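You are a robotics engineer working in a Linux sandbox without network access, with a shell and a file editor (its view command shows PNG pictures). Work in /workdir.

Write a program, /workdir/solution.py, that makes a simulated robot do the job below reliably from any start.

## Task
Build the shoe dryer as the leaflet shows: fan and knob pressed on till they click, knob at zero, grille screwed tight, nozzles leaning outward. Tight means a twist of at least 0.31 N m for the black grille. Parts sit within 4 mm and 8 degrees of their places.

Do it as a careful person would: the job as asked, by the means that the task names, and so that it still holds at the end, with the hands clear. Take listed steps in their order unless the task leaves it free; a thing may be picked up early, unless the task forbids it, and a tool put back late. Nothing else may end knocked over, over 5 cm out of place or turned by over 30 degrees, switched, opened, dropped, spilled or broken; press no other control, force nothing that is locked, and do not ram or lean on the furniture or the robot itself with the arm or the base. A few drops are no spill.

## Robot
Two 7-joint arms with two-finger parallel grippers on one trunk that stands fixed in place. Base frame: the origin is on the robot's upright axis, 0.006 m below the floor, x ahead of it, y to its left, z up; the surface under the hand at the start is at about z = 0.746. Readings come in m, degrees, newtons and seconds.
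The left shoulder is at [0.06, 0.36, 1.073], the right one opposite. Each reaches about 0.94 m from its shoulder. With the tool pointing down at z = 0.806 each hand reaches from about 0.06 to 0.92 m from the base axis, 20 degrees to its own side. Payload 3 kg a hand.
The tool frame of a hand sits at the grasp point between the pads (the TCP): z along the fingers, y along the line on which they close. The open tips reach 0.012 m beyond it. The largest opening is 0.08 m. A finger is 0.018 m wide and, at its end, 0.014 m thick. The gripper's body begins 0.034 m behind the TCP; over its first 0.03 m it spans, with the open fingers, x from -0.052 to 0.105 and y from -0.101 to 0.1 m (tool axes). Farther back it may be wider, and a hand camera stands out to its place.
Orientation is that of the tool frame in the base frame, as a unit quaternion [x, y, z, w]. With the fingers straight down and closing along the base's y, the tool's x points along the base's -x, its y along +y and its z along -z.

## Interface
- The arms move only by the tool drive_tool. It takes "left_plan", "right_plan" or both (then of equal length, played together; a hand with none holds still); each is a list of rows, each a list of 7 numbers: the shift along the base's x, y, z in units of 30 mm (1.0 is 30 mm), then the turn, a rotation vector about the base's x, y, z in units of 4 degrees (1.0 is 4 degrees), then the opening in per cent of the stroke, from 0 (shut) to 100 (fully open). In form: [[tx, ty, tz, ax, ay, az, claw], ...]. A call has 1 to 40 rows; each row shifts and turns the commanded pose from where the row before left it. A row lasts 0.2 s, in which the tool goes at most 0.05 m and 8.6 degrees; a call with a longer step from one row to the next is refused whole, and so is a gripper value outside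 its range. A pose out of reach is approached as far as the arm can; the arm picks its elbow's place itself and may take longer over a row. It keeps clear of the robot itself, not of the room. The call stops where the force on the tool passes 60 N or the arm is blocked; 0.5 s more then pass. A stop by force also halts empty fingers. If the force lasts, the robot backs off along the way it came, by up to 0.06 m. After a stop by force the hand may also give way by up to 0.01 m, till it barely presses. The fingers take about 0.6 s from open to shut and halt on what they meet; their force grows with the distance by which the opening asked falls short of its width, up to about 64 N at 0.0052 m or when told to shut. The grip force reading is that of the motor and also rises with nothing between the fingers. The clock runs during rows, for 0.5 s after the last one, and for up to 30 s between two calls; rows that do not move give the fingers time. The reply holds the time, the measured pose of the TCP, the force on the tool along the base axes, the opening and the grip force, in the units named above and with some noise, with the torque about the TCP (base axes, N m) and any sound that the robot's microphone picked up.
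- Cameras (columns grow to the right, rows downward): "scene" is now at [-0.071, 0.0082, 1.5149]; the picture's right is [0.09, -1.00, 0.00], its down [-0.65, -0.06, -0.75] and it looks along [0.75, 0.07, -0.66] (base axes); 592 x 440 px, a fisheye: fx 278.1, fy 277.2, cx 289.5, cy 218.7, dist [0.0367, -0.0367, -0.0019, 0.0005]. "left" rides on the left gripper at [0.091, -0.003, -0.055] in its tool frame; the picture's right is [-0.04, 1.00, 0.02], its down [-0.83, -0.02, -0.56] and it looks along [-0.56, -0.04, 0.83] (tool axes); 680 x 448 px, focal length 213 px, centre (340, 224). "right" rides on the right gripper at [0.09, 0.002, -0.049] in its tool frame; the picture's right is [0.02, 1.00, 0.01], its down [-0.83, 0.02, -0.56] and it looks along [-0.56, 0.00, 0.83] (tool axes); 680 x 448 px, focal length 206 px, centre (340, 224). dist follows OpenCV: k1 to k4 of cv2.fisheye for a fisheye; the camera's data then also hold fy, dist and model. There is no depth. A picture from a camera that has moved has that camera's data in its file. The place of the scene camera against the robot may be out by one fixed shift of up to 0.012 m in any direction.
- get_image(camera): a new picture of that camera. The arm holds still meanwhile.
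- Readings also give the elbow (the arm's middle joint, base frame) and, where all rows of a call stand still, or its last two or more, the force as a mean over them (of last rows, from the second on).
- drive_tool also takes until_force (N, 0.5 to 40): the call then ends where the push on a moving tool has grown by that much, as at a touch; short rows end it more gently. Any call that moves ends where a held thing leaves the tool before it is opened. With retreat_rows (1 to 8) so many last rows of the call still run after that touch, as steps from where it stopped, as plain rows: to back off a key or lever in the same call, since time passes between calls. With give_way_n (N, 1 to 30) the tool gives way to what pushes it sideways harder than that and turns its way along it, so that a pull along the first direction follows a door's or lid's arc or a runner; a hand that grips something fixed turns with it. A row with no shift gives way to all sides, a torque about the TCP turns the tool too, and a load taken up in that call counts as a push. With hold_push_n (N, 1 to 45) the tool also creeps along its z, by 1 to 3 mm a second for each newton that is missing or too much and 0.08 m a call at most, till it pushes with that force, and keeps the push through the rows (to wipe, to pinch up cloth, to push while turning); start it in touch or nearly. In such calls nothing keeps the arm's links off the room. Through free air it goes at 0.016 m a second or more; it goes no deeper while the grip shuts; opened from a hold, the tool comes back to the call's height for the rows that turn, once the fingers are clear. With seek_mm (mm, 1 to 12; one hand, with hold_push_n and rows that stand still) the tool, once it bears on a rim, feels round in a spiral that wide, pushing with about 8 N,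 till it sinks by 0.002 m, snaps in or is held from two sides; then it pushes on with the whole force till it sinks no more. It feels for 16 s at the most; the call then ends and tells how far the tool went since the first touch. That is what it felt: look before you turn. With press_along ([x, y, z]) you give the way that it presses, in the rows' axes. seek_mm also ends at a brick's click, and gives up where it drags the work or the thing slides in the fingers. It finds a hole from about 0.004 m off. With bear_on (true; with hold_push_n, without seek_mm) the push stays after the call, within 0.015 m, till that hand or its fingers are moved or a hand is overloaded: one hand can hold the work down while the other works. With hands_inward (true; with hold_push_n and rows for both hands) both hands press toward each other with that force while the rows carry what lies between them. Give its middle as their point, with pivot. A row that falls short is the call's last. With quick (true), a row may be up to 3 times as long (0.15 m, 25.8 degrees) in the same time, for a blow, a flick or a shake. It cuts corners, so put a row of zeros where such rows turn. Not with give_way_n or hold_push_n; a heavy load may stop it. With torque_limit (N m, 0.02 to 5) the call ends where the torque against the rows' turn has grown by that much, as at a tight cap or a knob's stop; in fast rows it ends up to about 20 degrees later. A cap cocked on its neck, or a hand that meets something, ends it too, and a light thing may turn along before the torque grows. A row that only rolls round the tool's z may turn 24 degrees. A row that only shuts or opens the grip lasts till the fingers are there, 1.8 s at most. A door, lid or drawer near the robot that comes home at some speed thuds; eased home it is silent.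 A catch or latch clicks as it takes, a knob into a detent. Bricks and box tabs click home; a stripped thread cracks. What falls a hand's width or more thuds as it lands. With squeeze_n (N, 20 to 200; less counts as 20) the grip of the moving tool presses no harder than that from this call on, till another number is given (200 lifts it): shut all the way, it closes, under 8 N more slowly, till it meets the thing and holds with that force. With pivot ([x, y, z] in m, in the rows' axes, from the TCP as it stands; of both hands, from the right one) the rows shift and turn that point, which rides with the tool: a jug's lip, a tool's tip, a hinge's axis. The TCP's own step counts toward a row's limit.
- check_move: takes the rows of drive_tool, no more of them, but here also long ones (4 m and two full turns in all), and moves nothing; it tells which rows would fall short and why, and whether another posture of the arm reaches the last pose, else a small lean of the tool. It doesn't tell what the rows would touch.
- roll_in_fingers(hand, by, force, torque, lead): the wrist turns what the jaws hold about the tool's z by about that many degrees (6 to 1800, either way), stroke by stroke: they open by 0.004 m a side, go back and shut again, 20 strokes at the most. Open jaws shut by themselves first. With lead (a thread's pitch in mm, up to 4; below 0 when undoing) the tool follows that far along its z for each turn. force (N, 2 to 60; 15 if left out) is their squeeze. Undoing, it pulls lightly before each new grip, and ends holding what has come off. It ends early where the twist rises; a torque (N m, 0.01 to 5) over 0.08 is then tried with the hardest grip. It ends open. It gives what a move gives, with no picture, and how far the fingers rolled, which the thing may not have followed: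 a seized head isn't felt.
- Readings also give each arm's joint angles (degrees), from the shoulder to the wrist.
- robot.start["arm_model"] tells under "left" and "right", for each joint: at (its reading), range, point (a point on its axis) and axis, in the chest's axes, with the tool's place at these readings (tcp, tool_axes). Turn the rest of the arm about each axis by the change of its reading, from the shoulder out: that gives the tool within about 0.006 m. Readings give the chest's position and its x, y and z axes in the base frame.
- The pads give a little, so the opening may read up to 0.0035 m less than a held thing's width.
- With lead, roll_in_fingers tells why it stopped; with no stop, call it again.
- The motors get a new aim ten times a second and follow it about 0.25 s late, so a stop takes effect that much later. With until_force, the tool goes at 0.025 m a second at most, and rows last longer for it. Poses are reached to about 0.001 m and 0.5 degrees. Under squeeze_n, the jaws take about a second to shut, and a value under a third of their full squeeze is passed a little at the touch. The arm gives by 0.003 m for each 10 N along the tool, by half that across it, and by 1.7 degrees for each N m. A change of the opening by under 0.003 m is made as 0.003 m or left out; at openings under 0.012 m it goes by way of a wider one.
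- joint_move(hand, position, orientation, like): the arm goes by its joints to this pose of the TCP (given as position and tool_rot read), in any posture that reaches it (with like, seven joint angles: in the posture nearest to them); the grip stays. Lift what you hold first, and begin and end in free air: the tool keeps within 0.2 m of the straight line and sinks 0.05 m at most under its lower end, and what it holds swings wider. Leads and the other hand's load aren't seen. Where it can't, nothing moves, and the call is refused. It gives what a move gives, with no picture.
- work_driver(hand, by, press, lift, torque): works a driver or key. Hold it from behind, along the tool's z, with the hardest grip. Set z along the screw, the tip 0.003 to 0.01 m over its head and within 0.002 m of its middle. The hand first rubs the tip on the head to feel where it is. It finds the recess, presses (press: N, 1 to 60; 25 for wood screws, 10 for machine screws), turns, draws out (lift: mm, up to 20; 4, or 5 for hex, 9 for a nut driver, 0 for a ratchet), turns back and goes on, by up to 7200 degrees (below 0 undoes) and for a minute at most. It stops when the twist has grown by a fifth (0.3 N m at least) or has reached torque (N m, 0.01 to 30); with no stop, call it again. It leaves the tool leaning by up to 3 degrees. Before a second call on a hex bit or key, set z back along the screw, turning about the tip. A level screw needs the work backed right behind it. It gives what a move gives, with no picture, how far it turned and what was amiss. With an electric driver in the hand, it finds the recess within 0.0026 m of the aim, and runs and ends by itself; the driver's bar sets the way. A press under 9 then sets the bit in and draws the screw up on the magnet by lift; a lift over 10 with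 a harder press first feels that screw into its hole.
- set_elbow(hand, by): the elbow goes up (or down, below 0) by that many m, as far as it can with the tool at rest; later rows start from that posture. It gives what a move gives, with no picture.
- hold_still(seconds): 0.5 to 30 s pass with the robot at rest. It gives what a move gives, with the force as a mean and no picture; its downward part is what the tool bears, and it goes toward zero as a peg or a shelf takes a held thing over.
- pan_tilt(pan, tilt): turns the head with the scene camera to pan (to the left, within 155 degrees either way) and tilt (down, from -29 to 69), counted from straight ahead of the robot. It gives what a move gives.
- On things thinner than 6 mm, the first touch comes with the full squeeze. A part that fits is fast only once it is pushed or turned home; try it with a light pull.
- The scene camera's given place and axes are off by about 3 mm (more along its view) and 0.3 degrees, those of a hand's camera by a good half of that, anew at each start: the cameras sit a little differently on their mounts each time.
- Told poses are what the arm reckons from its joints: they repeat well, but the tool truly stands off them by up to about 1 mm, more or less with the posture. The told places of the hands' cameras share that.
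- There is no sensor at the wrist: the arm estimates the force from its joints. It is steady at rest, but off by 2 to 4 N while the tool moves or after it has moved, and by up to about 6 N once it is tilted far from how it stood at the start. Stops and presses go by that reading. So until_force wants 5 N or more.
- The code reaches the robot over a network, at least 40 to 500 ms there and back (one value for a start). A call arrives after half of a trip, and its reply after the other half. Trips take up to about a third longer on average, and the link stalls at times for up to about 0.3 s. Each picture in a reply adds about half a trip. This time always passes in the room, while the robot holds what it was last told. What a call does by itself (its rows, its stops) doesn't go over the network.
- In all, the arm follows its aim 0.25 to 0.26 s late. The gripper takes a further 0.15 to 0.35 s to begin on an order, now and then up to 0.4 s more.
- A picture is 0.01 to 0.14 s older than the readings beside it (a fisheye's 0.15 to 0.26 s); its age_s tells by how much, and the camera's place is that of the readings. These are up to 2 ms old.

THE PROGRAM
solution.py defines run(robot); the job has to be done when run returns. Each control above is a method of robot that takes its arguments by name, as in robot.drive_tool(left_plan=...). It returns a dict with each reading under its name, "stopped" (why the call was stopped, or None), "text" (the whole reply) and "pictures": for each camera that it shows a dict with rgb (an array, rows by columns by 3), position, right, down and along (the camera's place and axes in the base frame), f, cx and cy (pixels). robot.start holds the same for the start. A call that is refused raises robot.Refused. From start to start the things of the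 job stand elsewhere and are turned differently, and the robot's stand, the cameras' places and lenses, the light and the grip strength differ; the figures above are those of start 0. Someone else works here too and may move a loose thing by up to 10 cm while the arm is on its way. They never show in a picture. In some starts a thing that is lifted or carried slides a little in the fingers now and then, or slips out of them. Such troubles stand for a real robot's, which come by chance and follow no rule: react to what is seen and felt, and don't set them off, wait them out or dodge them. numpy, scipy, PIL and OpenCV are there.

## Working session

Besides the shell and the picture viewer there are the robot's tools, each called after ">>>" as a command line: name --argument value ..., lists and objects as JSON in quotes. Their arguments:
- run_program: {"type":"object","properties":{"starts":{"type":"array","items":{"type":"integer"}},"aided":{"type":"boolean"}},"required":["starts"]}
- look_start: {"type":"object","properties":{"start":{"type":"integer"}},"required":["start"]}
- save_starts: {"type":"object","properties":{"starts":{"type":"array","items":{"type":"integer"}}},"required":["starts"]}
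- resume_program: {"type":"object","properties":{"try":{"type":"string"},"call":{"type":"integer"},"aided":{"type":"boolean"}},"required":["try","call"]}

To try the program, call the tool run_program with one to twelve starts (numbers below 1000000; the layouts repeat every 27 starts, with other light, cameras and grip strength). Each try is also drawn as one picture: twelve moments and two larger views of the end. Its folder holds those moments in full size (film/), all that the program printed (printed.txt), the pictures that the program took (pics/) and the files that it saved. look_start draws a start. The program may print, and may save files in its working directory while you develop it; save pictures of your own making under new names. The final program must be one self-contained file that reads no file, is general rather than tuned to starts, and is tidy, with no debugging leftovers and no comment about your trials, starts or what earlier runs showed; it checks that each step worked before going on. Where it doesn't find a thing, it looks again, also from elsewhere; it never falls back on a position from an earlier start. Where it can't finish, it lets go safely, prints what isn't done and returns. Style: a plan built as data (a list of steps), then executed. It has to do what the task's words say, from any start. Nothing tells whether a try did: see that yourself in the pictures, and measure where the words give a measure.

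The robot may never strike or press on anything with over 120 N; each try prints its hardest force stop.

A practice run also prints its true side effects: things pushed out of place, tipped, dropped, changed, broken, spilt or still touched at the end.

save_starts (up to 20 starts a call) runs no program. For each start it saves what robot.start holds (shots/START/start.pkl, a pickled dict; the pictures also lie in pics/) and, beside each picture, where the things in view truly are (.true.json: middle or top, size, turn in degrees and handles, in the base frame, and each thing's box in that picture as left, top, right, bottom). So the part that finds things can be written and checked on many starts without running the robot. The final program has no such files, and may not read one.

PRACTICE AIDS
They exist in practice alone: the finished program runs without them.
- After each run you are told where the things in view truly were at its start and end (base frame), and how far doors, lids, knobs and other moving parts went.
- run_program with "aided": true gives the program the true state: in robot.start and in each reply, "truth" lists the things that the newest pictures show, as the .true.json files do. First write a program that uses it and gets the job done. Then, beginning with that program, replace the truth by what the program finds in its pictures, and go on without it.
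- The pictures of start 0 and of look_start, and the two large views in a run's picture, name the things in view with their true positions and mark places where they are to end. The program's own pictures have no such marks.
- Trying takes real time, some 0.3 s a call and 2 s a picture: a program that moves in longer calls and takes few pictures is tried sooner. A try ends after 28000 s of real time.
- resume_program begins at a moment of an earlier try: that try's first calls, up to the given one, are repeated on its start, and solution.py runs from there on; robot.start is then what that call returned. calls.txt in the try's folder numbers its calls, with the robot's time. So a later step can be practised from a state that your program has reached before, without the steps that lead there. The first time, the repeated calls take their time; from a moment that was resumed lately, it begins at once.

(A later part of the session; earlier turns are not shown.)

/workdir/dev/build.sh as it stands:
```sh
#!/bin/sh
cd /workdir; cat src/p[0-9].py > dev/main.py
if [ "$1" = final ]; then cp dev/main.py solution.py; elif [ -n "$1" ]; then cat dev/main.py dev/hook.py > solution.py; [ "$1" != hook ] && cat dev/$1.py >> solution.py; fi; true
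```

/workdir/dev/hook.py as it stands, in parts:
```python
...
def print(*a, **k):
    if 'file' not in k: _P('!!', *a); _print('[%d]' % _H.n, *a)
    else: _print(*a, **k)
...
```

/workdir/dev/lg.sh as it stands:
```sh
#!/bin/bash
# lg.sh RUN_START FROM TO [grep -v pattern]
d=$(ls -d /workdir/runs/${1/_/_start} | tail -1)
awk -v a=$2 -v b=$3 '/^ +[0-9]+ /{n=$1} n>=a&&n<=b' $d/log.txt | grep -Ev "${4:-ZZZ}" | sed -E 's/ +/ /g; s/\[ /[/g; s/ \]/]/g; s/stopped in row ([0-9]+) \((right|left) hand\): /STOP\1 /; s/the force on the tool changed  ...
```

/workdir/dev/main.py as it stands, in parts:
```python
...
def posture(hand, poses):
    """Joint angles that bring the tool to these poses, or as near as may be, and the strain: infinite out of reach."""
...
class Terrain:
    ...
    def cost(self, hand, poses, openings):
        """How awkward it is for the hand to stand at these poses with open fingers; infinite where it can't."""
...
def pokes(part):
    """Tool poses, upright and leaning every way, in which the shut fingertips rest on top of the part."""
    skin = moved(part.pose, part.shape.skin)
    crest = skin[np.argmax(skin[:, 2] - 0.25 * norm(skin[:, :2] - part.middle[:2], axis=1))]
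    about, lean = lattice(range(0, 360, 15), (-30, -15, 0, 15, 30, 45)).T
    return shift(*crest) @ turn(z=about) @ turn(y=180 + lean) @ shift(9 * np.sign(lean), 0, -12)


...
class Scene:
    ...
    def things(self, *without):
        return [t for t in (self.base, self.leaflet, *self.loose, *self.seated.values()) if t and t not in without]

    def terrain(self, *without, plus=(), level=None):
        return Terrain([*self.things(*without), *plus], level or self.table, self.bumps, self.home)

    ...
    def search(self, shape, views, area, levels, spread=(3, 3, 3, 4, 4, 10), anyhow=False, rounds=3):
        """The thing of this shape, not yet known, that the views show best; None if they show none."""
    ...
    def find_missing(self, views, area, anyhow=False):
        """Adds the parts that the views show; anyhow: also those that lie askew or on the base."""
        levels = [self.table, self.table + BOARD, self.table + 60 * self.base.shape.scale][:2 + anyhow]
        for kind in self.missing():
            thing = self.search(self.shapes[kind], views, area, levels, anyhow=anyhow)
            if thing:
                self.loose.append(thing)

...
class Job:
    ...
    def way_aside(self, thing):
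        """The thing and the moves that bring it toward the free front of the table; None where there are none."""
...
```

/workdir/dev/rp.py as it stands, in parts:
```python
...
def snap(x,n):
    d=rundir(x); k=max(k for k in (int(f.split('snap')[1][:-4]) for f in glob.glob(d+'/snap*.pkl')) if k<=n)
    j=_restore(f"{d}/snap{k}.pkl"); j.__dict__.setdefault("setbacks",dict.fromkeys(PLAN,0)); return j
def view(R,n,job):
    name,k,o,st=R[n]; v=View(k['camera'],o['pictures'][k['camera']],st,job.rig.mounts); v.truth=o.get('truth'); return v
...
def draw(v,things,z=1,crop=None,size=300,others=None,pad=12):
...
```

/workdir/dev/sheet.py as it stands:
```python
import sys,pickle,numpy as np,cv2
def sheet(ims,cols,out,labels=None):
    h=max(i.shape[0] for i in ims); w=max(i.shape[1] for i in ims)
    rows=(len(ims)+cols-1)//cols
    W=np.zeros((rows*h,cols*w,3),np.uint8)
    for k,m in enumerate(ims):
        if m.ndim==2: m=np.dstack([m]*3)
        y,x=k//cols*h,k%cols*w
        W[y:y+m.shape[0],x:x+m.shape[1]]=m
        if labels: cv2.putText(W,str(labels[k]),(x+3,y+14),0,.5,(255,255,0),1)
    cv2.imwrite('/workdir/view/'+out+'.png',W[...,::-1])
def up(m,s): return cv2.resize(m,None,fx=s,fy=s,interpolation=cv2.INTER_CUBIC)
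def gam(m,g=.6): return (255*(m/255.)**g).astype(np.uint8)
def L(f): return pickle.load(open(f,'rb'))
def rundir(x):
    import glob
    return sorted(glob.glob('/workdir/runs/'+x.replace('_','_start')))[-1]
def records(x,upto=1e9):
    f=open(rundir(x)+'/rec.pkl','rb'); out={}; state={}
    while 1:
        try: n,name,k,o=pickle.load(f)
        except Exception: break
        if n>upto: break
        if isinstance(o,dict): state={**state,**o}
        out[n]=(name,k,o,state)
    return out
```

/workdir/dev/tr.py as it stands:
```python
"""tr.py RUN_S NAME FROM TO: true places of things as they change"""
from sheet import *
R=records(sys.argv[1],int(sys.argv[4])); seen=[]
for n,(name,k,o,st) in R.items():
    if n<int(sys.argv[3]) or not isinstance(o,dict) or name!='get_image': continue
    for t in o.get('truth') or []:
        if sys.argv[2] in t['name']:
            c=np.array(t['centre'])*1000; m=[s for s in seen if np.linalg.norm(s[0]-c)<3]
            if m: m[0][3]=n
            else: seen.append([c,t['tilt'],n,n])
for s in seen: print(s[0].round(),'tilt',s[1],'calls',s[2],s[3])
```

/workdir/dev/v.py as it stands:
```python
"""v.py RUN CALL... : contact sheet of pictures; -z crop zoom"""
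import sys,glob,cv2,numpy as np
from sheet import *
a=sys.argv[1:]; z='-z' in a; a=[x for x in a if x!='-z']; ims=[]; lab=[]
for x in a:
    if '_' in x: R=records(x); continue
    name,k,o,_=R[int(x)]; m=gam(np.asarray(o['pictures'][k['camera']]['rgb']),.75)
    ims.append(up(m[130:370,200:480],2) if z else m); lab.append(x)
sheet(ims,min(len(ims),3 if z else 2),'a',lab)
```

```bash
cd /workdir/dev; W=190 ./lg.sh 043_65 722 760; grep -n "" ../runs/043_start65/calls.txt | sed -n 735,760p | cut -c1-250; python3 v.py 043_65 734 739 741 744 2>&1 | tail -3
```

```text
 722 img left lifts_alone/watch/look
 held nozzle 0.42 0.53 [-0. 0.3 -0.1 -0. 0. -0.] err [-0.6 1.2 2.] yaw 1 tilt 3.7/5
 LOAD 2.8 stays 0.40 nozzle free foot 7.9 [('noz', 19)]
 723 img left pick/work_off/look
 held nozzle 0.41 0.5 [2.4 -0. 1.1 0.3 1.3 -0.3] err [-0.5 -0.3 2.] yaw 1 tilt 4.9/5
 724 t1389 L carry/travel/drive 10 [-75.7 -63.2 185.2] -> [756.2 157.6 1036.2] F [-0.8 -0.3 0.5] Tz -0.06 w42.5 E16
 725 t1392 L carry/travel/drive 9 [-91.9 -38.3 63.1] -> [664.7 120. 1099.] F [-0.3 -1.8 1.4] Tz -0.25 w42.5 E2
 726 t1395 L carry/travel/drive 10 [-98.3 -12.2 -103.] -> [566. 107.4 995.4] F [-0.6 -1.7 0.9] Tz -0.14 w42.5 E5
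 727 t1396 L travel/reach/drive 2 [0.1 0.1 -32.2] -> [566.2 107.5 963.4] F [-0.9 -0.3 2.] Tz 0.03 w42.5 E7
 728 img left insert/watch/look
 held nozzle 0.4 0.4 [-0. -0.3 0. 0. -0. -0.1] err [-0.4 -0.1 2.] yaw 1 tilt 0.2/0
 follow base 0.51 [-0. -0.6 0. 0. -0. 0.] err [-0.8 -1. 1.5] yaw -0 tilt 0.0/0 
 follow short duct 0.3 [0. 0. -0.2 -0. -0. -0.] err [-0.3 -1.1 0.8] yaw -1 tilt 0.2/0 
 729 t1398 L insert/reach/drive 2 [0.3 -0.5 -17.1] -> [566.2 107.6 947.] F [-1.2 -1.4 1.7] Tz -0.1 w42.5 E7
 730 img left insert/watch/look
 held nozzle 0.37 0.38 [0. 0. 0.1 0. -0. 0.1] err [-0.4 0.1 2.5] yaw 0 tilt 0.1/0
 follow base 0.53 [0.1 0. 0. 0. 0. 0.] err [-0.7 -1. 1.5] yaw -0 tilt 0.0/0 
 follow short duct None [0. 0. 0. 0. 0. 0.] err [-0.2 -1.1 0.8] yaw -0 tilt 0.2/0 
 731 t1401 L insert/lower/drive 7 [0. -0.2 -30.6] until_force=6 -> [566.7 107.5 924.4] F [-1.1 -1.5 1.9] Tz -0.15 w42.5 E7 STOP7 force
 short 8.4
 732 t1402 L release/lift_off/grip 1 [0. 0. 0.] -> [566.7 107.5 924.4] F [-1.1 -1.6 2.] Tz -0.16 w52.6 E7
 733 t1404 L lift_off/back_out/drive 6 [-0.4 0. 62.8] -> [565.6 107.8 987.7] F [-1.4 -1.3 -0.8] Tz -0.21 w52.6 E7
 734 img left gauge/watch/look
 follow base 0.51 [0. 0.1 -0. 0. -0. 0.1] err [-0.7 -0.9 1.5] yaw -0 tilt 0.0/0 
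 follow nozzle 0.39 [0. -0.1 -0.3 0.3 0.2 -0.1] err [0. -0.7 1.9] yaw 1 tilt 0.3/0 
 gauge 1.0
 735 t1406 L fly/travel/drive 5 [54.4 -53.5 63.9] -> [620.2 54.2 1052.] F [-0.7 0.8 0.8] Tz -0.03 w79.6 E8
 736 img left look_around/look_at/look
 737 t1408 L fly/travel/drive 5 [-17.5 -21.3 -19.6] -> [603.3 33.4 1031.2] F [-1.6 1.1 1.1] Tz -0.2 w79.6 E4
 738 t1410 L fly/travel/drive 5 [-24.3 -30. -24.3] -> [578. 2.4 1007.8] F [-1.3 0.2 0.6] Tz -0.17 w79.6 E0
 739 img left look_around/look_at/look
 740 t1412 L fly/travel/drive 4 [66.7 -48.5 33.3] -> [644.9 -45.8 1041.] F [-1.2 1.2 -0.7] Tz -0.21 w79.6 E5
 741 t1414 L fly/travel/drive 4 [44.3 -34.3 4.] -> [688.9 -80.5 1045.5] F [-2.3 0.2 1.] Tz -0.28 w79.6 E8
 742 t1416 L fly/travel/drive 5 [7.3 -8.5 -59.3] -> [696.7 -88.4 986.1] F [-3. 0.2 0.7] Tz -0.28 w79.6 E7
 743 t1417 L travel/reach/drive 2 [3.8 -3.4 -34.8] -> [701.8 -92.4 957.2] F [-2.2 3.4 10.5] Tz -0.18 w79.6 E6
 744 img left look_around/look_at/look
 follow base 0.54 [0. 0.2 -0.1 -0. 0. -0.1] err [-0.7 -0.7 1.4] yaw -0 tilt 0.0/0 
 follow fan None [0. 0. 0. 0. 0. 0.] err [-0.6 -0.8 1.5] yaw 3 tilt 0.2/0 
 follow filter 0.71 [0.2 -0.3 0.2 0.1 -0.1 -0.] err [-0.5 -0. 1.8] yaw 0 tilt 0.2/0 
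 follow grille 0.35 [-0.3 -0.1 -0.7 0.4 -0.3 1.5] err [-1. -0.1 -0.9] yaw 0 tilt 0.2/0 
 follow knob 0.78 [-0.2 -0.2 -1.9 0.1 -0.1 -0.2] err [0.1 -0.8 0.6] yaw -1 tilt 0.1/0 
 follow cartridge 0.84 [0. -0.2 -0.6 0.4 0. -0.1] err [-0.5 -0.5 0.3] yaw 0 tilt 1.1/3 
 follow cartridge 0.78 [-0.1 -0.1 0.4 0. -0.2 0.] err [-0.8 -0.5 0.3] yaw -0 tilt 0.2/0 
 follow long duct None [0. 0. 0. 0. 0. 0.] err [-1.1 -0.6 0.4] yaw -0 tilt 0.3/0 
 follow long duct 0.43 [0.1 -0.1 -0. 0.2 -0.1 -1.7] err [-0.5 3.4 -1.1] yaw -2 tilt 0.3/4 
 follow nozzle 0.34 [0.2 0. -0.1 -0. -0.3 -0.7] err [0.1 13.7 0.9] yaw 0 tilt 0.5/8 
 follow nozzle 0.43 [0.1 -0.5 0.1 -0.5 -0.4 0.1] err [-0.9 -0.7 1.8] yaw -0 tilt 1.1/0 
 follow short duct None [0. 0. 0. 0. 0. 0.] err [-0.2 0.2 0.6] yaw 1 tilt 0.2/0 
 follow short duct None [0. 0. 0. 0. 0. 0.] err [-0.2 -0.7 0.4] yaw 1 tilt 0.1/0 
 follow nozzle 0.54 [0.1 0.5 0.5 -0. -0.5 0.3] err [-0.9 0.9 0.6] yaw -0 tilt 0.6/0 
 follow nozzle 0.51 [0.1 -0.4 -1.8 -0.2 -0.1 0.3] err [0.1 -0.7 -0.] yaw 1 tilt 0.2/0 
 745 t1419 L fly/travel/drive 4 [-10.9 8.5 79.8] -> [689.1 -83. 1030.7] F [-1. -1.7 0.] Tz -0.2 w79.6 E5
 746 t1422 L fly/travel/drive 3 [8.1 74.6 37.9] -> [697.7 -9.5 1069.4] F [-0.9 0.2 0.7] Tz -0.05 w79.6 E15
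 747 t1423 L fly/travel/drive 4 [-56.4 105.4 76.8] -> [641. 95.6 1145.1] F [-0.4 0.2 0.4] Tz -0.17 w79.6 E14
 748 t1425 L fly/travel/drive 4 [-89.3 92.5 27.] -> [552.2 188.7 1172.5] F [-1.1 -0.3 0.1] Tz -0.21 w79.6 E9
 749 t1427 L fly/travel/drive 4 [-107.5 74.3 -14.6] -> [444.4 263.6 1157.6] F [0. -0.1 -0.2] Tz -0.11 w79.6 E29
 750 t1428 L fly/travel/drive 4 [-104.3 49.8 -60.8] -> [339.8 313.3 1096.8] F [-0.2 -1.3 0.6] Tz -0.16 w79.6 E3
 751 t1432 L withdraw/park/straighten joint 1 [0 0 0] hand=left position=[0.34, 0.31311372561006107, 1.09] orientation=[0.0, 1.0, 0.0, 6.123233995736766e-17] like=[-9.506039944752331, -51.29
!! The shoe dryer is built.
!! time 1432.1 cpu 143
735:735 1406.2 s drive_tool
736:736 1406.5 s get_image
737:737 1408.5 s drive_tool
738:738 1410.3 s drive_tool
739:739 1410.5 s get_image
740:740 1412.3 s drive_tool
741:741 1413.8 s drive_tool
742:742 1415.6 s drive_tool
743:743 1416.7 s drive_tool
744:744 1416.9 s get_image
745:745 1419.4 s drive_tool
746:746 1421.6 s drive_tool
747:747 1423.1 s drive_tool
748:748 1425.4 s drive_tool
749:749 1427.0 s drive_tool
750:750 1428.5 s drive_tool
751:751 1432.1 s joint_move
    name,k,o,_=R[int(x)]; m=gam(np.asarray(o['pictures'][k['camera']]['rgb']),.75)
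                                                         ~^^^^^^^^^^
KeyError: 'camera'
```

View /workdir/runs/043_start65/film.png

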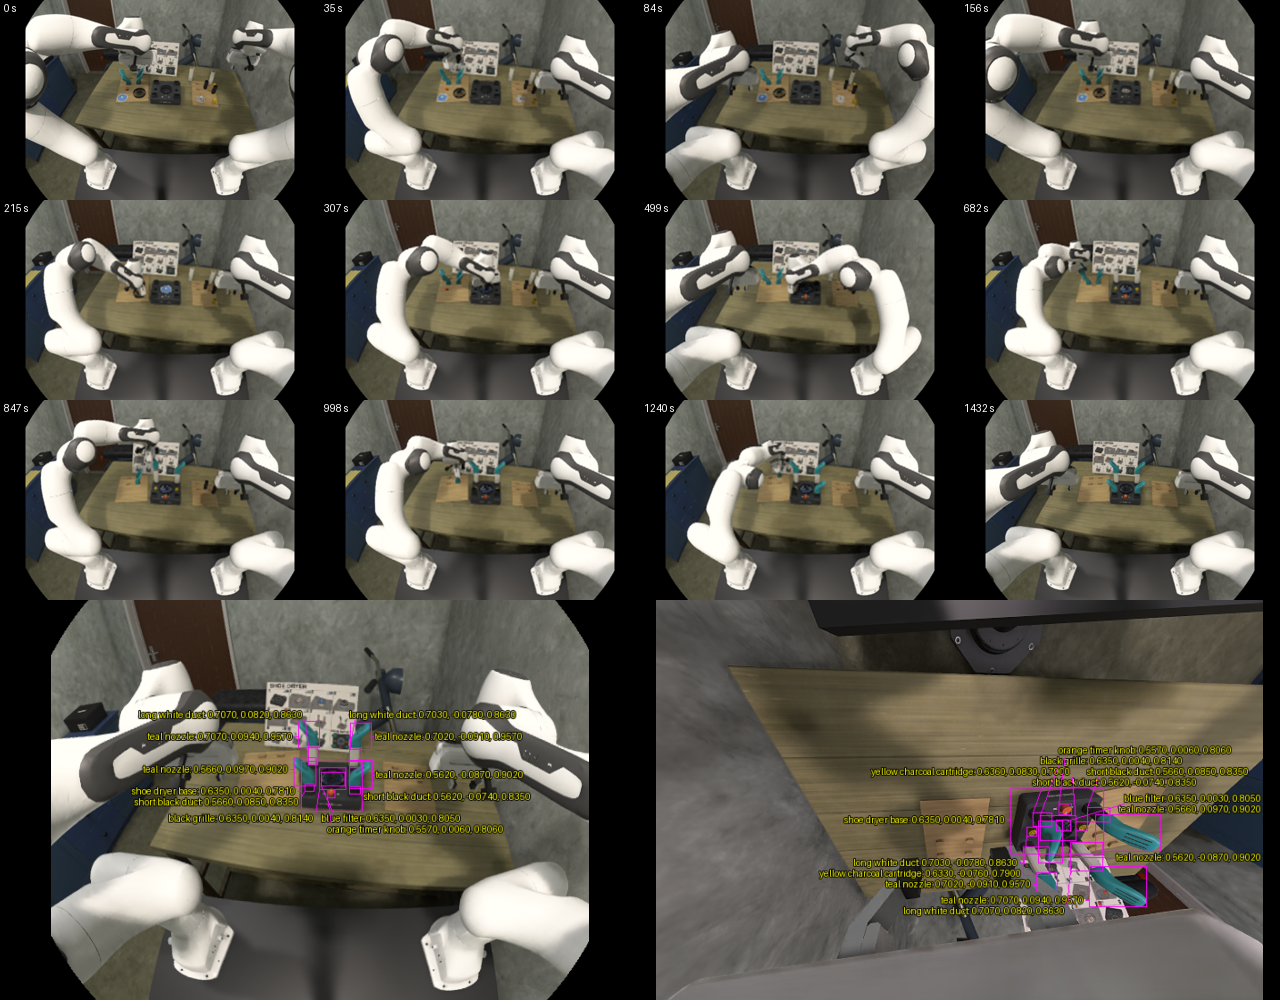

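```bash
cd /workdir/dev; cat > ct.py <<'E'
"""ct.py RUN...: forces at the end of moves that should be in free air"""
import sys,glob,re,numpy as np
for run in sys.argv[1:]:
  for f in sorted(glob.glob(f'../runs/{run}*/log.txt')):
    out=[]
    for l in open(f):
        m=re.match(r'\s*(\d+) t\d+ (\w) (\S+) .*-> \[(.*?)\] F \[(.*?)\]',l)
        if m and re.search('travel|reach|back_out|straighten',m[3]) and not re.search('lifts_alone|work_off',m[3]):
            F=np.array(m[5].split(),float)
            if np.linalg.norm(F)>7.5 or 'STOP' in l: out.append(f"{m[1]} {m[3]} {np.linalg.norm(F):.0f}{' STOP' if 'STOP' in l else ''}")
    print(f.split('/')[2],'; '.join(out)[:600])
E
python3 ct.py 038 043; cat hook.py | head -120
```

```text
038_start27 
038_start31 
038_start32 
038_start35 
038_start39 558 insert/reach/drive 8; 559 insert/reach/drive 10; 560 insert/reach/drive 14
038_start46 
038_start50 267 approach/reach/drive 15; 268 approach/reach/drive 27; 269 approach/reach/drive 38
038_start51 
038_start53 
043_start55 
043_start56 
043_start57 
043_start58 
043_start60 
043_start61 
043_start63 
043_start64 
043_start65 743 travel/reach/drive 11
043_start77 
043_start78 
043_start79 


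# ---- dev hook
import pickle as _pk, time as _tm, sys as _sys, traceback as _tb, os as _os
np.set_printoptions(suppress=True, linewidth=200, precision=1)
class _H:
    n = 0; log = None; rec = None; truth = []; job = None; t = 0; resume = None; last = None
def _P(*a):
    if _H.log is None: _H.log = open('log.txt', 'w')
    print(*a, file=_H.log, flush=True)
def _tn(n): return {'long duct': 'long white', 'short duct': 'short black', 'nozzle': 'teal nozzle'}.get(n, n)
def _err(t):
    c = [x for x in _H.truth or [] if _tn(t.shape.name) in x['name']]
    if not c: return ''
    x = min(c, key=lambda x: norm(np.array(x['centre']) * 1000 - t.middle))
    yaw = np.degrees(np.arctan2(t.pose[1, 0], t.pose[0, 0])); per = {'fan': 30, 'filter': 1e-3, 'cartridge': 1e-3, 'grille': 180, 'long duct': 180, 'short duct': 180}.get(t.shape.name, 360)
    return 'err %s yaw %.0f tilt %.1f/%d' % (t.middle - np.array(x['centre']) * 1000, (yaw - x['yaw'] + per / 2) % per - per / 2, angle(t.pose[:3, 2], np.array([0, 0, 1])), x['tilt'])
class _Rec:
    def __init__(s, robot):
        s.r = robot; s.start = robot.start; s.Refused = robot.Refused; s.f = open('rec.pkl', 'wb'); _pk.dump((_H.n, 'start', {}, dict(robot.start)), s.f)
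    def __getattr__(s, name):
        def f(**k):
            st = [fr.name for fr in _tb.extract_stack()[:-2] if not fr.name.startswith(('_', '<')) and fr.name not in ('play', 'run', 'carry_out', 'main')]
            try: o = getattr(s.r, name)(**k)
            except s.Refused as e:
                _H.n += 1; _P(_H.n, 'REFUSED', name, e); _pk.dump((_H.n, name, k, str(e)), s.f); raise
            _H.n += 1; _pk.dump((_H.n, name, k, dict(o)), s.f); s.f.flush()
            if name == 'get_image': _H.truth = o.get('truth'); _P(' ', _H.n, 'img', k['camera'], '/'.join(st[-3:])); return o
            if name == 'hold_still': return o
            h = k.get('hand') or ('left' if 'left_plan' in k else 'right'); rows = np.array(k.get(h + '_plan', [[0] * 7]))
            if h + '_position' not in o: _P(' ', _H.n, name, o['text']); return o
            _H.t = o['time_s']; T = tool_pose(o, h)
            extra = [l for l in o['text'].split('\n') if l and not l.startswith(('time_s', 'left_', 'right_', 'chest', 'head')) and 'joints allow' not in l]
            _P(' ', _H.n, 't%.0f' % _H.t, h[0].upper(), '/'.join(st[-3:]), name[:5] * (name != 'drive_tool'), len(rows), rows[:, :3].sum(0) * 30, *[f'{a}={b}' for a, b in k.items() if 'plan' not in a and a != 'press_along'],
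               '->', T[:3, 3], 'F', np.array(o[h + '_contact_force']), 'Tz', o[h + '_torque'][2], 'w%.1f' % (o[h + '_gripper_width'] * 1000), 'E%.0f' % norm(links(h, posture(h, T)[0])[0][:3, 3] - np.array(o[h + '_elbow']) * 1000), *[e[:130] for e in extra])
            return o
        return f
def _wrap(cls, name, before=None, after=None):
    if not hasattr(cls, name): return
    old = getattr(cls, name)
    def _f(self, *a, **k):
        c = before(self, *a, **k) if before else None
        r = old(self, *a, **k)
        if after: after(self, r, c, *a, **k)
        return r
    setattr(cls, name, _f)
_lk = likeness
def likeness(thing, *a, **k):
    r = _lk(thing, *a, **k); _H.prev, _H.last = _H.last, r
    return r
def _snap(self, step, setbacks):
    _H.job = self; robot = self.rig.robot; self.rig.robot = None; g = self.grips; self.grips = {}
    _pk.dump(_plain((self, RANDOM.bit_generator.state)), open(f'snap{_H.n}.pkl', 'wb')); self.rig.robot = robot; self.grips = g
    _P('== STEP', step.name, setbacks, 'call', _H.n, 't', _H.t, 'cpu %.0f' % _tm.process_time())
def _plain(o, memo=None):
    import io
    class P(_pk.Pickler):
        def persistent_id(s, x):
            if isinstance(x, type) and globals().get(x.__name__) is x and x.__module__ == Job.__module__: return ('cls', x.__name__)
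            if isinstance(x, Kind): return ('kind', [k for k in KINDS if KINDS[k] is x][0])
    b = io.BytesIO(); P(b).dump(o); return b.getvalue()
def _restore(path):
    import io
    class U(_pk.Unpickler):
        def persistent_load(s, p): return globals()[p[1]] if p[0] == 'cls' else KINDS[p[1]]
    job, state = U(io.BytesIO(_pk.load(open(path, 'rb')))).load(); RANDOM.bit_generator.state = state
    return job
_wrap(Job, 'prepare', _snap)
def _route(self, r, c, step, *a, **k):
    if r: _P('  ROUTE', r[0].shape.name, r[0].middle, *['%s %s g%d lean%.0f' % (m.action, m.hand, m.grip, angle((m.place @ self.grips[r[0].shape.name].poses[m.grip])[:3, 2], DOWN[:3, 2])) for m in r[1]])
_wrap(Job, 'route', None, _route)
_wrap(Job, 'follow_held', lambda s, *a, **k: s.held.pose.copy(), lambda s, r, c, *a, **k: _P('      held', s.held.shape.name, _H.prev and round(float(_H.prev), 2), _H.last and round(float(_H.last), 2), way(c, s.held.pose), _err(s.carried)))
_wrap(Scene, 'follow', lambda s, t, *a, **k: t.pose.copy(), lambda s, r, c, t, *a, **k: _P('      follow', t.shape.name, _H.last and round(float(_H.last), 2), way(c, t.pose), _err(t), '' if r else 'LOST'))
_wrap(Scene, 'search', None, lambda s, r, c, shape, *a, **k: _P('      search', shape.name, r and (r.middle, _err(r))))
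_wrap(Scene, 'survey', None, lambda s, r, c: _P('  SURVEY scale %.4f table %.1f' % (s.base.shape.scale, s.table), *[way(np.eye(4), m) for m in s.rig.mounts.values()], s.missing()))
_wrap(Job, 'gauge', None, lambda s, r, c, step, hand, part: _P('      gauge %.1f' % (part.foot - s.scene.seat(step)[2, 3])))
_wrap(Rig, 'lower', None, lambda s, r, c, *a, **k: _P('      short %.1f' % r))
_print = print
def print(*a, **k):
    if 'file' not in k: _P('!!', *a); _print('[%d]' % _H.n, *a)
    else: _print(*a, **k)
_run = run
def run(robot):
    if _H.resume:
        _H.n = int(_H.resume.split('snap')[1][:-4]); job = _restore(_H.resume); init = Job.__init__
        def again(self, r):
            init(self, r); fresh = self.__dict__.copy(); self.__dict__.update(job.__dict__)
            for part in ('rig', 'scene'):
                for key, v in fresh[part].__dict__.items(): getattr(self, part).__dict__.setdefault(key, v)
            self.rig.robot = r
        Job.__init__ = again
    _run(_Rec(robot))
    print('time', _H.t, 'cpu %.0f' % _tm.process_time())
_gs = ground_stays
def ground_stays(*a):
    _H.gs = _gs(*a); return _H.gs
_wrap(Job, 'lifts_alone', None, lambda s, r, c, hand, *a: _P('      LOAD %.1f stays %.2f' % (s.rig.idle[hand][2] - _H.w[2], _H.gs), s.held.shape.name, 'free' if r else 'STUCK', 'foot %.1f' % (s.picked.foot - s.scene.table), [(x['name'][:3], round(1000 * (x['foot_top_z'][1] - x['foot_top_z'][0]))) for x in _H.truth or [] if 'board' in x['name']]))
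_wrap(Rig, 'weigh', None, lambda s, r, *a: setattr(_H, 'w', r))
```

```bash
cd /workdir/dev; W=200 ./lg.sh 043_55 831 1100 | grep  "ROUTE\|LOAD\|!!\|search\|STEP\|STOP" | head -60; python3 tr.py 043_55 nozzle 830 1100
```

```text
!! second low nozzle: the part is not yet off its peg
== STEP second low nozzle 4 call 831 t 1381.3 cpu 229
 search nozzle (array([891.3, 431. , 798.4]), 'err [0.3 -1. 1.4] yaw -2 tilt 4.2/3')
 ROUTE nozzle [891.3 431. 798.4] pick left g523 lean51 insert left g523 lean48
 LOAD 3.4 stays 0.08 nozzle STUCK foot 10.1 [('noz', 40)]
 876 t1491 L pick/work_off/drive 5 [0.1 -0. -13.3] until_force=10 -> [886.8 443.1 826.3] F [-1.6 0.4 0.9] Tz -0.03 w20.4 E3 STOP5 force
!! second low nozzle: the part is not yet off its peg
== STEP second low nozzle 5 call 878 t 1494.5 cpu 237
 search nozzle (array([949.7, 508.7, 765.5]), 'err [-0.3 -1.3 1.5] yaw -1 tilt 78.6/79')
!! second low nozzle: no hand can bring the part to its seat
== STEP second low nozzle 6 call 895 t 1520.6 cpu 243
 search nozzle (array([949.9, 508.4, 764.5]), 'err [-0.1 -1.6 0.5] yaw -1 tilt 78.8/79')
!! second low nozzle: no hand can bring the part to its seat
== STEP second low nozzle 7 call 912 t 1552.8 cpu 250
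 search nozzle (array([949.2, 509. , 766.2]), 'err [-0.8 -1. 2.2] yaw -4 tilt 79.0/79')
!! second low nozzle: no hand can bring the part to its seat
== STEP second low nozzle 8 call 929 t 1584.4 cpu 257
 search nozzle (array([949.4, 508.9, 765.9]), 'err [-0.6 -1.1 1.9] yaw 1 tilt 78.7/79')
!! second low nozzle: no hand can bring the part to its seat
== STEP second low nozzle 9 call 946 t 1617.1 cpu 264
 search nozzle (array([949.2, 509.3, 766.5]), 'err [-0.8 -0.7 2.5] yaw -1 tilt 78.9/79')
!! second low nozzle: no hand can bring the part to its seat
!! Not done: second low nozzle
!! time 1666.5 cpu 271
[891. 432. 797.] tilt 3 calls 843 861
[634.   9. 897.] tilt 0 calls 843 963
[792. 180. 953.] tilt 0 calls 843 963
[773.  -3. 953.] tilt 0 calls 843 963
[761. 383. 749.] tilt 0 calls 843 861
[892. 431. 815.] tilt 5 calls 864 864
[766. 378. 758.] tilt 3 calls 864 864
[950. 510. 764.] tilt 79 calls 890 963
[767. 363. 749.] tilt 0 calls 890 963
```

```bash
cd /workdir/dev; cat rp.py; python3 v.py 043_55 864 890 892 894 2>&1 | tail -3; sed -n 75,315p ../src/p1.py
```

```text
"""replay helpers: job=replay('014_10',snap,upto) runs the current code on recorded replies"""
import os; os.environ['OMP_NUM_THREADS']='1'; os.environ['OPENBLAS_NUM_THREADS']='1'
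import sys,glob,time,pickle
from sheet import *
exec(compile(open('/workdir/dev/main.py').read(),'/workdir/dev/main.py','exec'))
exec(open('/workdir/dev/hook.py').read().split("_lk = likeness")[0])
_s=open('/workdir/dev/hook.py').read(); exec(_s[_s.index('def _restore'):_s.index("_wrap(Job, 'prepare'")])
np.set_printoptions(precision=2)
def snap(x,n):
    d=rundir(x); k=max(k for k in (int(f.split('snap')[1][:-4]) for f in glob.glob(d+'/snap*.pkl')) if k<=n)
    j=_restore(f"{d}/snap{k}.pkl"); j.__dict__.setdefault("setbacks",dict.fromkeys(PLAN,0)); return j
def view(R,n,job):
    name,k,o,st=R[n]; v=View(k['camera'],o['pictures'][k['camera']],st,job.rig.mounts); v.truth=o.get('truth'); return v
def true_thing(v,shape,near):
    c=[x for x in v.truth if _tn(shape.name) in x['name']]; x=min(c,key=lambda x:norm(np.array(x['centre'])*1000-near))
    return Thing(shape,shift(*np.array(x['centre'])*1000)@turn(z=x['yaw'])@shift(*-shape.middle))
def draw(v,things,z=1,crop=None,size=300,others=None,pad=12):
    lo=np.zeros(2,int); m=gam(v.rgb,.7)
    if crop is not None:
        uv=v.pixel(moved(v.inward@crop.pose,crop.shape.corners)); lo=np.clip(uv.min(0)-pad,0,[650,420]).astype(int); hi=np.clip(uv.max(0)+pad,lo+20,[680,448]).astype(int)
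        m=m[lo[1]:hi[1],lo[0]:hi[0]]; z=size/max(hi-lo)
    m=cv2.resize(m,None,fx=z,fy=z,interpolation=cv2.INTER_CUBIC)
    for t in things:
        o=Outline(t,v,[x for x in (others or things) if x is not t],0)
        for q in (v.pixel(o.points)-lo+.5)*z-.5: cv2.circle(m,tuple(np.round(q).astype(int).tolist()),0 if z<2.5 else 1,(255,0,0) if t.shape.name!='knob' else (0,0,255),-1)
    return m
    name,k,o,_=R[int(x)]; m=gam(np.asarray(o['pictures'][k['camera']]['rgb']),.75)
                                                         ~^^^^^^^^^^
KeyError: 'camera'


def moved(pose, points):
    return points @ np.swapaxes(pose[..., :3, :3], -1, -2) + pose[..., None, :3, 3]


def way(start, end):
    """The shift and the rotation vector, in base axes, that lead from one pose to another."""
    turned = Rotation.from_matrix(end[..., :3, :3] @ np.swapaxes(start[..., :3, :3], -1, -2))
    return np.concatenate([(end - start)[..., :3, 3], turned.as_rotvec(degrees=True)], -1)


def nudged(pose, change):
    """The pose after a shift and a turn about its own origin, both in base axes."""
    origin = shift(*np.moveaxis(pose[..., :3, 3], -1, 0))
    return origin @ frame(change) @ inv(origin) @ pose


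def angle(a, b):
    return np.degrees(np.arccos(np.clip((a * b).sum(-1), -1, 1)))


def lattice(*axes):
    return np.stack(np.meshgrid(*axes, indexing="ij"), -1).reshape(-1, len(axes)).astype(float)


def circle(radius, z, count=32):
    around = np.arange(count) * 2 * np.pi / count
    radius *= 1 + (np.pi / count) ** 2 / 3
    return np.stack([radius * np.cos(around), radius * np.sin(around), np.full(count, z)], 1)


def octagon(a, b, cut, z):
    half = np.array([(a, b - cut, z), (a - cut, b, z), (cut - a, b, z), (-a, b - cut, z)])
    return np.concatenate([half, half * (-1, -1, 1)])


def oblong(x0, x1, y0, y1, z):
    return np.array([(x1, y1, z), (x0, y1, z), (x0, y0, z), (x1, y0, z)], float)


def rounded(a, b, radius, z):
    ring = np.tile(circle(radius, z, 36), (2, 1))
    middles = oblong(radius - a, a - radius, radius - b, b - radius, 0)
    return np.concatenate([ring[9 * k:9 * k + 10] + middle for k, middle in enumerate(middles)])


def loft(rings, closed=True):
    """The triangles of a skin over rings of equally many points."""
    rings = np.array(rings, float)
    after = np.roll(rings, -1, 1)
    faces = [np.stack(corners, 2).reshape(-1, 3, 3)
             for corners in ((rings[:-1], after[:-1], after[1:]), (rings[:-1], after[1:], rings[1:]))]
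    return np.concatenate(faces + ([patch(rings[0, ::-1]), patch(rings[-1])] if closed else []))


def patch(ring):
    return np.stack(np.broadcast_arrays(ring[0], ring[1:-1], ring[2:]), 1)


def lathe(profile, count=32, closed=True):
    return loft([circle(radius, z, count) for radius, z in profile], closed)


def tube(outer, inner, z0, z1):
    return loft([octagon(*size, z) for size, z in ((inner, z1), (inner, z0), (outer, z0), (outer, z1), (inner, z1))],
                closed=False)


def block(x0, x1, y0, y1, z0, z1):
    return loft([oblong(x0, x1, y0, y1, z) for z in (z0, z1)])


def scatter(faces, density):
    """Points strewn over triangles, so many to the square mm."""
    area = norm(np.cross(faces[:, 1] - faces[:, 0], faces[:, 2] - faces[:, 0]), axis=1) / 2
    chosen = RANDOM.choice(len(faces), int(area.sum() * density), p=area / area.sum())
    return np.einsum("nk,nkj->nj", RANDOM.dirichlet((1, 1, 1), len(chosen)), faces[chosen])


# ---------------------------------------------------------------------------------------------------- the things

def base_faces():
    body = [rounded(120, 110, 12, 3), rounded(120, 110, 12, 60), circle(43, 60, 40), circle(43, 26, 40)]
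    socket = tube((23, 18, 8), (19.4, 14.4, 6), 60, 82)
    return [loft(body), patch(circle(16, 30, 20)), lathe([(3, 60), (3, 68.5)], 12) + (0, -83, 0),
            lathe([(49.3, 60), (49.3, 69.3), (46.5, 69.3), (46.5, 60)], 40, closed=False),
            *(socket + (x, y, 0) for x, y in product((-86, 86), (-76, 76))),
            *(patch(circle(13.4, 60, 24)) + (x, 0, 0) for x in (-86, 86))]


def leaflet_faces():
    return [moved(turn(y=-60), block(0, 322, -210, 210, 0, 0.5))]


def fan_faces():
    blade = loft([[(39, 4.3, z), (26.6, -1, z), (26.6, -2.6, z), (39, 2.7, z)] for z in (2, 14)])
    return [lathe([(40, 0), (40, 2), (9, 2), (9, 27)]), *(moved(turn(z=a), blade) for a in range(0, 360, 30))]


def filter_faces():
    return [lathe([(45.6, 0), (45.6, 4)], 40), patch(circle(42, 4, 40)), lathe([(8, 4), (8, 15)], 20)]


def grille_faces():
    hoops = [lathe([(a, z), (b, z), (b, 21), (a, 21), (a, z)], 36, closed=False)
             for a, b, z in ((50.4, 53, 0), (40, 42, 19), (31, 33, 19), (22, 24, 19))]
    spokes = [moved(turn(z=a), block(13, 51, -1.2, 1.2, 19, 21)) for a in range(0, 360, 30)]
    return [lathe([(14, 19), (14, 21)], 20), block(-21, 21, -6.2, 6.2, 21, 34), *hoops, *spokes]


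def knob_faces():
    return [lathe([(13.7, 0), (13.7, 15), (13.3, 16.7)]), patch(oblong(-1.2, 1.2, 2, 12.5, 17.5))]


def cartridge_faces():
    return [lathe([(12.5, 0.2), (12.8, 2), (12.8, 48), (12.5, 49.8)])]


def duct_faces(length):
    return [tube((19, 14, 6.2), (16, 11, 4.4), 0, length)]


def nozzle_faces():
    sections = [(-0.4, 22, 0, 22.9, 17.6), (0.9, 33, 6, 20.2, 17.8), (4.4, 43.9, 14, 17.3, 18.8),
                (10.6, 55.7, 24, 13.2, 21.2), (19.7, 68.6, 32, 11.2, 22.9), (29.7, 81.5, 36, 9.3, 23),
                (39.2, 92.1, 38, 7, 21.3), (44.4, 98.6, 40, 6, 15.9), (45.9, 101.9, 40, 3, 10.5)]
    ring = circle(1, 0, 20).round(9)
    ring = np.sign(ring) * abs(ring / ring.max()) ** 0.51
    mouth, collar = (19.4, 14.4, 6), (22.5, 17.5, 7.8)
    return [loft([octagon(*mouth, 19.5), octagon(*mouth, 0), octagon(*collar, 0), octagon(*collar, 22)]),
            loft([moved(shift(x, 0, z) @ turn(y=lean), ring * (a, b, 0)) for x, z, lean, a, b in sections])]


@dataclass(frozen=True)
class Kind:
    """A thing at its nominal size. Turns are rotation vectors."""
    colour: str
    faces: list
    rests: tuple = ((0, 0, 0),)  # the turns in which it lies on a table
    alike: tuple = ()            # turns that leave its outline much the same
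    marks: tuple = ()            # patterns of light points and dark points, any of which may be in view
    told_apart: tuple = ()       # the turns that only the marks tell apart
    holds: tuple = ()            # middle of the hold, width, how far the fingertips pass it, turns of the jaws, poorness
    swing: float = 180           # how far it may stand turned, either way
    reversible: bool = False     # whether either end may go in
    hollow: bool = False         # whether it may stand on a peg


def spun(*angles, lean=0):
    return tuple(tuple(way(np.eye(4), turn(y=lean) @ turn(z=a))[3:]) for a in angles)


def duct_kind(colour, length):
    places = ((length - 18, 12, 0), (18, 12, 0), (length - 12, 6, 0.4), (12, 6, 0.4), (length / 2, 6, 0.3))
    return Kind(colour, duct_faces(length), (UPRIGHT, (90, 0, 0), (0, 90, 0)), spun(45, 90, 135),
                reversible=True, hollow=True,
                holds=tuple(((0, 0, z), width, beyond, spun(a, a + 180), poorness + a / 400)
                            for (z, beyond, poorness), (width, a) in product(places, ((28, 0), (38, 90)))))


UPRIGHT, OVERTURNED = (0, 0, 0), (180, 0, 0)
ACROSS, ALL_ROUND, BY_THE_ENDS = spun(0, 180), spun(*range(0, 360, 30)), ((90, 0, 0), (-90, 0, 0))
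LABELS = np.concatenate([lattice((-3, -1, 1, 3), (-2, 0, 2), 60) + at for at in ((0, -63, 0), (-27, -81, 0), (27, -81, 0))])
POINTER = lattice((-0.3, 0.3), range(5, 12), 17.3)
VENTS = np.concatenate([circle(7.4, 50, 6) + offset for offset in circle(0.7, 0, 4)])
KINDS = {
    "base": Kind("grey", base_faces(), alike=spun(90), marks=((LABELS, LABELS * (1, -1, 1)),), told_apart=spun(180),
                 holds=tuple(((x, y, 74), 36, 8, ACROSS, 0) for x, y in product((-86, 86), (-76, 76)))),
    "leaflet": Kind("paper", leaflet_faces(), swing=30),
    "nozzle": Kind("teal", nozzle_faces(), (UPRIGHT, UPRIGHT, (0, -131, 0), (0, 75, 0), (87, 0, 0), (-87, 0, 0)),
                   hollow=True,
                   holds=(((25, 0, 76), 46, 12, ACROSS, 0), ((31, 0, 83), 46, 5, ACROSS, 1), ((17, 0, 65), 45, 7, ACROSS, 0.7),
                          ((0.5, 0, 28), 35.4, 12, ACROSS, 0), ((0, 0, 12), 35, 8, ACROSS, 0.5),
                          ((0, 0, 12), 45, 8, spun(90, 270), 0.5), ((22, 0, 71.5), 24, 8, spun(90, 270, lean=35), 1.5),
                          *(((27, y, 78), 19.6, 6, spun(a, lean=36), 2.5) for y, a in product((-8, 8), (90, 270))))),
    "filter": Kind("blue", filter_faces(), holds=(((0, 0, 11), 16, 4.5, ALL_ROUND, 0),)),
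    "knob": Kind("orange", knob_faces(), (UPRIGHT, (90, 0, 0), OVERTURNED),
                 marks=((POINTER, POINTER * (12, 1, 1)), (circle(7.5, 0, 14), circle(1.2, 0, 14))),
                 told_apart=spun(*range(10, 360, 10)) + spun(*range(0, 360, 15), lean=180),
                 holds=(*(((0, 0, z), 28, 6, ALL_ROUND, poorness) for z, poorness in ((11, 0), (13, 1), (4, 1))),
                        ((0, 0, 8.3), 17, 6, BY_THE_ENDS, 1.5))),
    "fan": Kind("white", fan_faces(), holds=(((0, 0, 21.5), 18, 5.5, ALL_ROUND, 0),)),
    "long duct": duct_kind("white", 140),
    "grille": Kind("black", grille_faces(), (UPRIGHT, OVERTURNED), spun(30, 60, 90, 120, 150),
                   holds=(((0, 0, 29), 12.4, 5.5, ACROSS, 0),)),
    "short duct": duct_kind("black", 80),
    "cartridge": Kind("yellow", cartridge_faces(), (UPRIGHT, (90, 0, 0), OVERTURNED),
                      marks=tuple(moved(turn(z=(a + 30, a)), VENTS) for a in range(0, 60, 10)), told_apart=(OVERTURNED,),
                      holds=(*(((0, 0, z), 25.6, 6, ALL_ROUND, 0) for z in (43, 8)),
                             ((0, 0, 25), 49.6, 6, BY_THE_ENDS, 0.5))),
}


class Shape:
    """A kind of thing at the size of this kit, with its edges and points on and around it."""

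    def __init__(self, name, scale):
        self.name, self.kind, self.scale = name, KINDS[name], scale
        self.faces = np.concatenate(self.kind.faces) * scale
        normals = np.cross(self.faces[:, 1] - self.faces[:, 0], self.faces[:, 2] - self.faces[:, 0])
        normals /= norm(normals, axis=1, keepdims=True) + 1e-12
        sides = {}
        for face, normal in zip(self.faces.round(4).tolist(), normals):
            for k in range(3):
                sides.setdefault(tuple(sorted((tuple(face[k]), tuple(face[k - 1])))), []).append(normal)
        flanks = np.array([(pair[0], pair[-1]) for pair in sides.values()])
        flat = np.where([len(pair) > 1 for pair in sides.values()], flanks.prod(1).sum(1), 0)
        bent = flat < 0.9999
        self.edges, self.flanks, self.sharp = np.array(list(sides))[bent], flanks[bent], flat[bent] < 0.8
        hull = ConvexHull(np.unique(self.faces.reshape(-1, 3), axis=0))
        self.corners = hull.points[hull.vertices]
        self.middle = (hull.min_bound + hull.max_bound) / 2
        self.radius = norm(self.corners - self.middle, axis=1).max()
        self.skin = scatter(self.faces, min(1.0, 60 / self.radius))
        rim = max(5.0, self.radius / 10)
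        near = RANDOM.uniform(hull.min_bound - 2 * rim, hull.max_bound + 2 * rim, (2000, 3))
        outside = (near @ hull.equations[:, :3].T + hull.equations[:, 3]).max(1)
        self.halo = near[abs(outside - 1.2 * rim) < 0.6 * rim][:90]
        self.core = self.middle + 0.92 * (self.skin[:70] - self.middle)

    def about_middle(self, change):
        return shift(*self.middle) @ change @ shift(*-self.middle)


@dataclass(eq=False)
class Thing:
    shape: Shape
    pose: np.ndarray

    @property
    def middle(self):
        return moved(self.pose, self.shape.middle)[0]

    @property
    def foot(self):
        return moved(self.pose, self.shape.corners)[:, 2].min()

    @property
    def top(self):
        return moved(self.pose, self.shape.corners)[:, 2].max()
```

View /workdir/view/a.png

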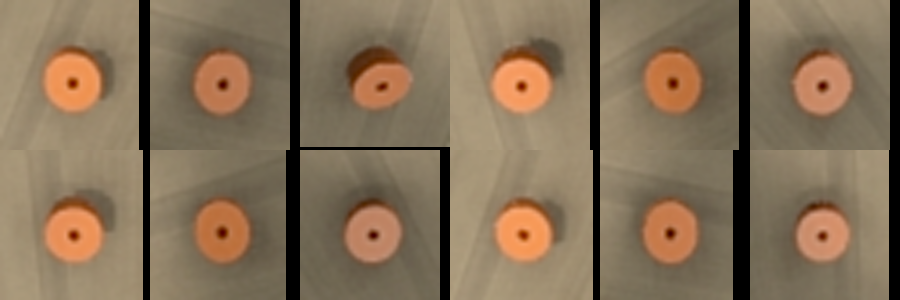

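```bash
cd /workdir/dev; ./build.sh; W=200 ./lg.sh 043_55 864 896 | grep -v "fly/" | cut -c1-170; cat > t9.py <<'E'
from rp import *
x='043_55'
j=snap(x,878); sc=scene=j.scene; R=records(x,896)
ns=[n for n in range(880,896) if R[n][0]=='get_image']; print(ns)
vs=[view(R,n,j) for n in ns]; sc.loose=[]
sc.find_missing(vs,((700,1100),(250,700)),True); part=sc.loose[0]
print(part.pose,part.foot,part.top,sc.table,sc.home)
import pickle
terrains = scene.terrain(part, level=part.foot), scene.terrain(*scene.things(scene.leaflet), level=part.foot)
tools=pokes(part)
c=terrains[0].cost('left',tools,np.zeros(len(tools))); print(c.reshape(24,6).T, tools[0])
print(posture('left',tools)[1].reshape(24,6).T)
print(j.way_aside(part))
sheet([draw(v,[part]) for v in vs],2,'a',ns)
E
python3 t9.py
```

```text
 864 img left lifts_alone/watch/look
 held nozzle 0.42 0.51 [-4. -0.2 3. 0.7 -3.1 1.2] err [-1.6 -1. 0.1] yaw 1 tilt 6.4/5
 LOAD 3.4 stays 0.08 nozzle STUCK foot 10.1 [('noz', 40)]
 865 t1433 L work_off/reach/drive 1 [0.1 0.1 -4.] -> [886.6 442.1 830.6] F [-1.7 -0.8 -4.8] Tz 0.16 w22.4 E6
 866 t1442 L pick/work_off/drive 40 [-4.9 0.4 -0.6] -> [881.5 443. 830.2] F [-0.1 -0.4 -5.2] Tz -0.32 w22.4 E1
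 867 t1444 L pick/work_off/drive 10 [4.9 -0.2 0.5] -> [886.1 443. 829.6] F [-0.9 -0.2 -5.2] Tz -0.3 w22.4 E4
 868 t1453 L pick/work_off/drive 40 [-4.8 0.2 -0.4] -> [881.4 443.7 829.9] F [-1.1 -0.3 -4.2] Tz -0.14 w22.1 E1
 869 t1456 L pick/work_off/drive 10 [4.9 -0.2 0.5] -> [886.1 443.1 830.1] F [-1.7 0.2 -6.2] Tz -0.13 w22.1 E3
 870 t1464 L pick/work_off/drive 40 [-4.8 0.1 -0.5] -> [881.6 443.1 830.1] F [0.6 -0.3 -5.2] Tz -0.15 w21.8 E3
 871 t1467 L pick/work_off/drive 10 [4.9 -0.2 0.5] -> [886.6 443.1 830.] F [-1.1 -1.1 -5.1] Tz -0.06 w21.8 E2
 872 t1476 L pick/work_off/drive 40 [-4.5 0.2 -0.5] -> [881.5 443.1 830.] F [-0.3 0.2 -5.] Tz -0.07 w21.4 E1
 873 t1478 L pick/work_off/drive 9 [4.5 -0.2 0.4] -> [886.6 442.9 830.2] F [-0.4 -0.9 -5.] Tz -0.29 w21.4 E5
 874 t1487 L pick/work_off/drive 40 [-4.8 0.2 -0.5] -> [881.2 443.5 830.] F [-1.1 0.5 -3.5] Tz -0.12 w20.7 E2
 875 t1489 L pick/work_off/drive 10 [4.9 -0.2 0.5] -> [886.4 442.9 831.2] F [-1.4 -0.1 -0.4] Tz -0.07 w20.4 E4
 876 t1491 L pick/work_off/drive 5 [0.1 -0. -13.3] until_force=10 -> [886.8 443.1 826.3] F [-1.6 0.4 0.9] Tz -0.03 w20.4 E3 STOP5 force
 877 t1492 L release/lift_off/grip 1 [0. 0. 0.] -> [886.8 443. 826.3] F [-1.5 -0.6 -0.4] Tz -0.05 w30.6 E3
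 878 t1494 L lift_off/back_out/drive 7 [3.3 51.1 61.6] -> [889.6 494.8 888.] F [-1.5 -2.3 -2.2] Tz -0.11 w30.6 E7
!! second low nozzle: the part is not yet off its peg
== STEP second low nozzle 5 call 878 t 1494.5 cpu 237
 885 t1507 L withdraw/park/straighten joint 1 [0 0 0] hand=left position=[0.34, 0.4046364766186931, 1.09] orientation=[0.0, 1.0, 0.0, 6.123233995736766e-17] like=[9.05764
 890 img left look_around/look_at/look
 892 img left look_around/look_at/look
 895 img left look_around/look_at/look
 search nozzle (array([949.7, 508.7, 765.5]), 'err [-0.3 -1.3 1.5] yaw -1 tilt 78.6/79')
!! second low nozzle: no hand can bring the part to its seat
== STEP second low nozzle 6 call 895 t 1520.6 cpu 243
[890, 892, 895]
[[  0.11  -0.82   0.56 921.18]
 [  0.16   0.58   0.8  468.38]
 [ -0.98  -0.     0.2  767.84]
 [  0.     0.     0.     1.  ]] 740.7426990255226 792.8860559021894 738.9281766608077 [[  0.99   0.1    0.   713.35]
 [ -0.1    0.99   0.    94.64]
 [ -0.    -0.     1.   738.07]
 [  0.     0.     0.     1.  ]]
[[ inf  inf  inf  inf  inf  inf  inf  inf  inf  inf  inf  inf  inf  inf  inf  inf  inf  inf  inf  inf  inf  inf  inf  inf]
 [ inf  inf  inf  inf  inf  inf  inf  inf  inf  inf  inf  inf  inf  inf  inf  inf  inf  inf  inf  inf  inf  inf  inf  inf]
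 [ inf  inf  inf  inf  inf  inf  inf  inf  inf  inf  inf  inf  inf  inf  inf  inf  inf  inf  inf  inf  inf  inf  inf  inf]
 [ inf  inf  inf  inf  inf  inf  inf  inf  inf  inf  inf  inf  inf  inf  inf  inf  inf  inf  inf  inf  inf  inf  inf  inf]
 [ inf  inf  inf  inf  inf  inf  inf  inf  inf  inf  inf  inf  inf  inf  inf  inf  inf  inf  inf  inf  inf  inf  inf  inf]
 [ inf  inf  inf  inf  inf  inf  inf  inf  inf  inf  inf  inf  inf  inf 2.03  inf  inf  inf  inf  inf  inf  inf  inf  inf]] [[ -0.87   0.     0.5  939.18]
 [  0.     1.     0.   491.64]
 [ -0.5    0.    -0.87 806.41]
 [  0.     0.     0.     1.  ]]
[[ inf  inf  inf  inf  inf  inf  inf  inf  inf  inf  inf  inf  inf  inf  inf  inf  inf  inf  inf  inf  inf  inf  inf  inf]
 [ inf  inf  inf  inf  inf  inf  inf  inf  inf  inf  inf  inf  inf  inf  inf  inf  inf  inf  inf  inf  inf  inf  inf  inf]
 [ inf  inf  inf  inf  inf  inf  inf  inf  inf  inf  inf  inf  inf  inf  inf  inf  inf  inf  inf  inf  inf  inf  inf  inf]
 [ inf  inf  inf  inf  inf  inf  inf  inf  inf  inf  inf  inf  inf  inf  inf  inf  inf  inf  inf  inf  inf  inf  inf  inf]
 [ inf  inf  inf  inf  inf  inf  inf  inf  inf  inf  inf  inf  inf  inf  inf  inf  inf  inf  inf  inf  inf  inf  inf  inf]
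 [ inf  inf  inf  inf  inf  inf  inf  inf  inf  inf  inf  inf  inf  inf 1.53  inf  inf  inf  inf  inf  inf  inf  inf  inf]]
None
```

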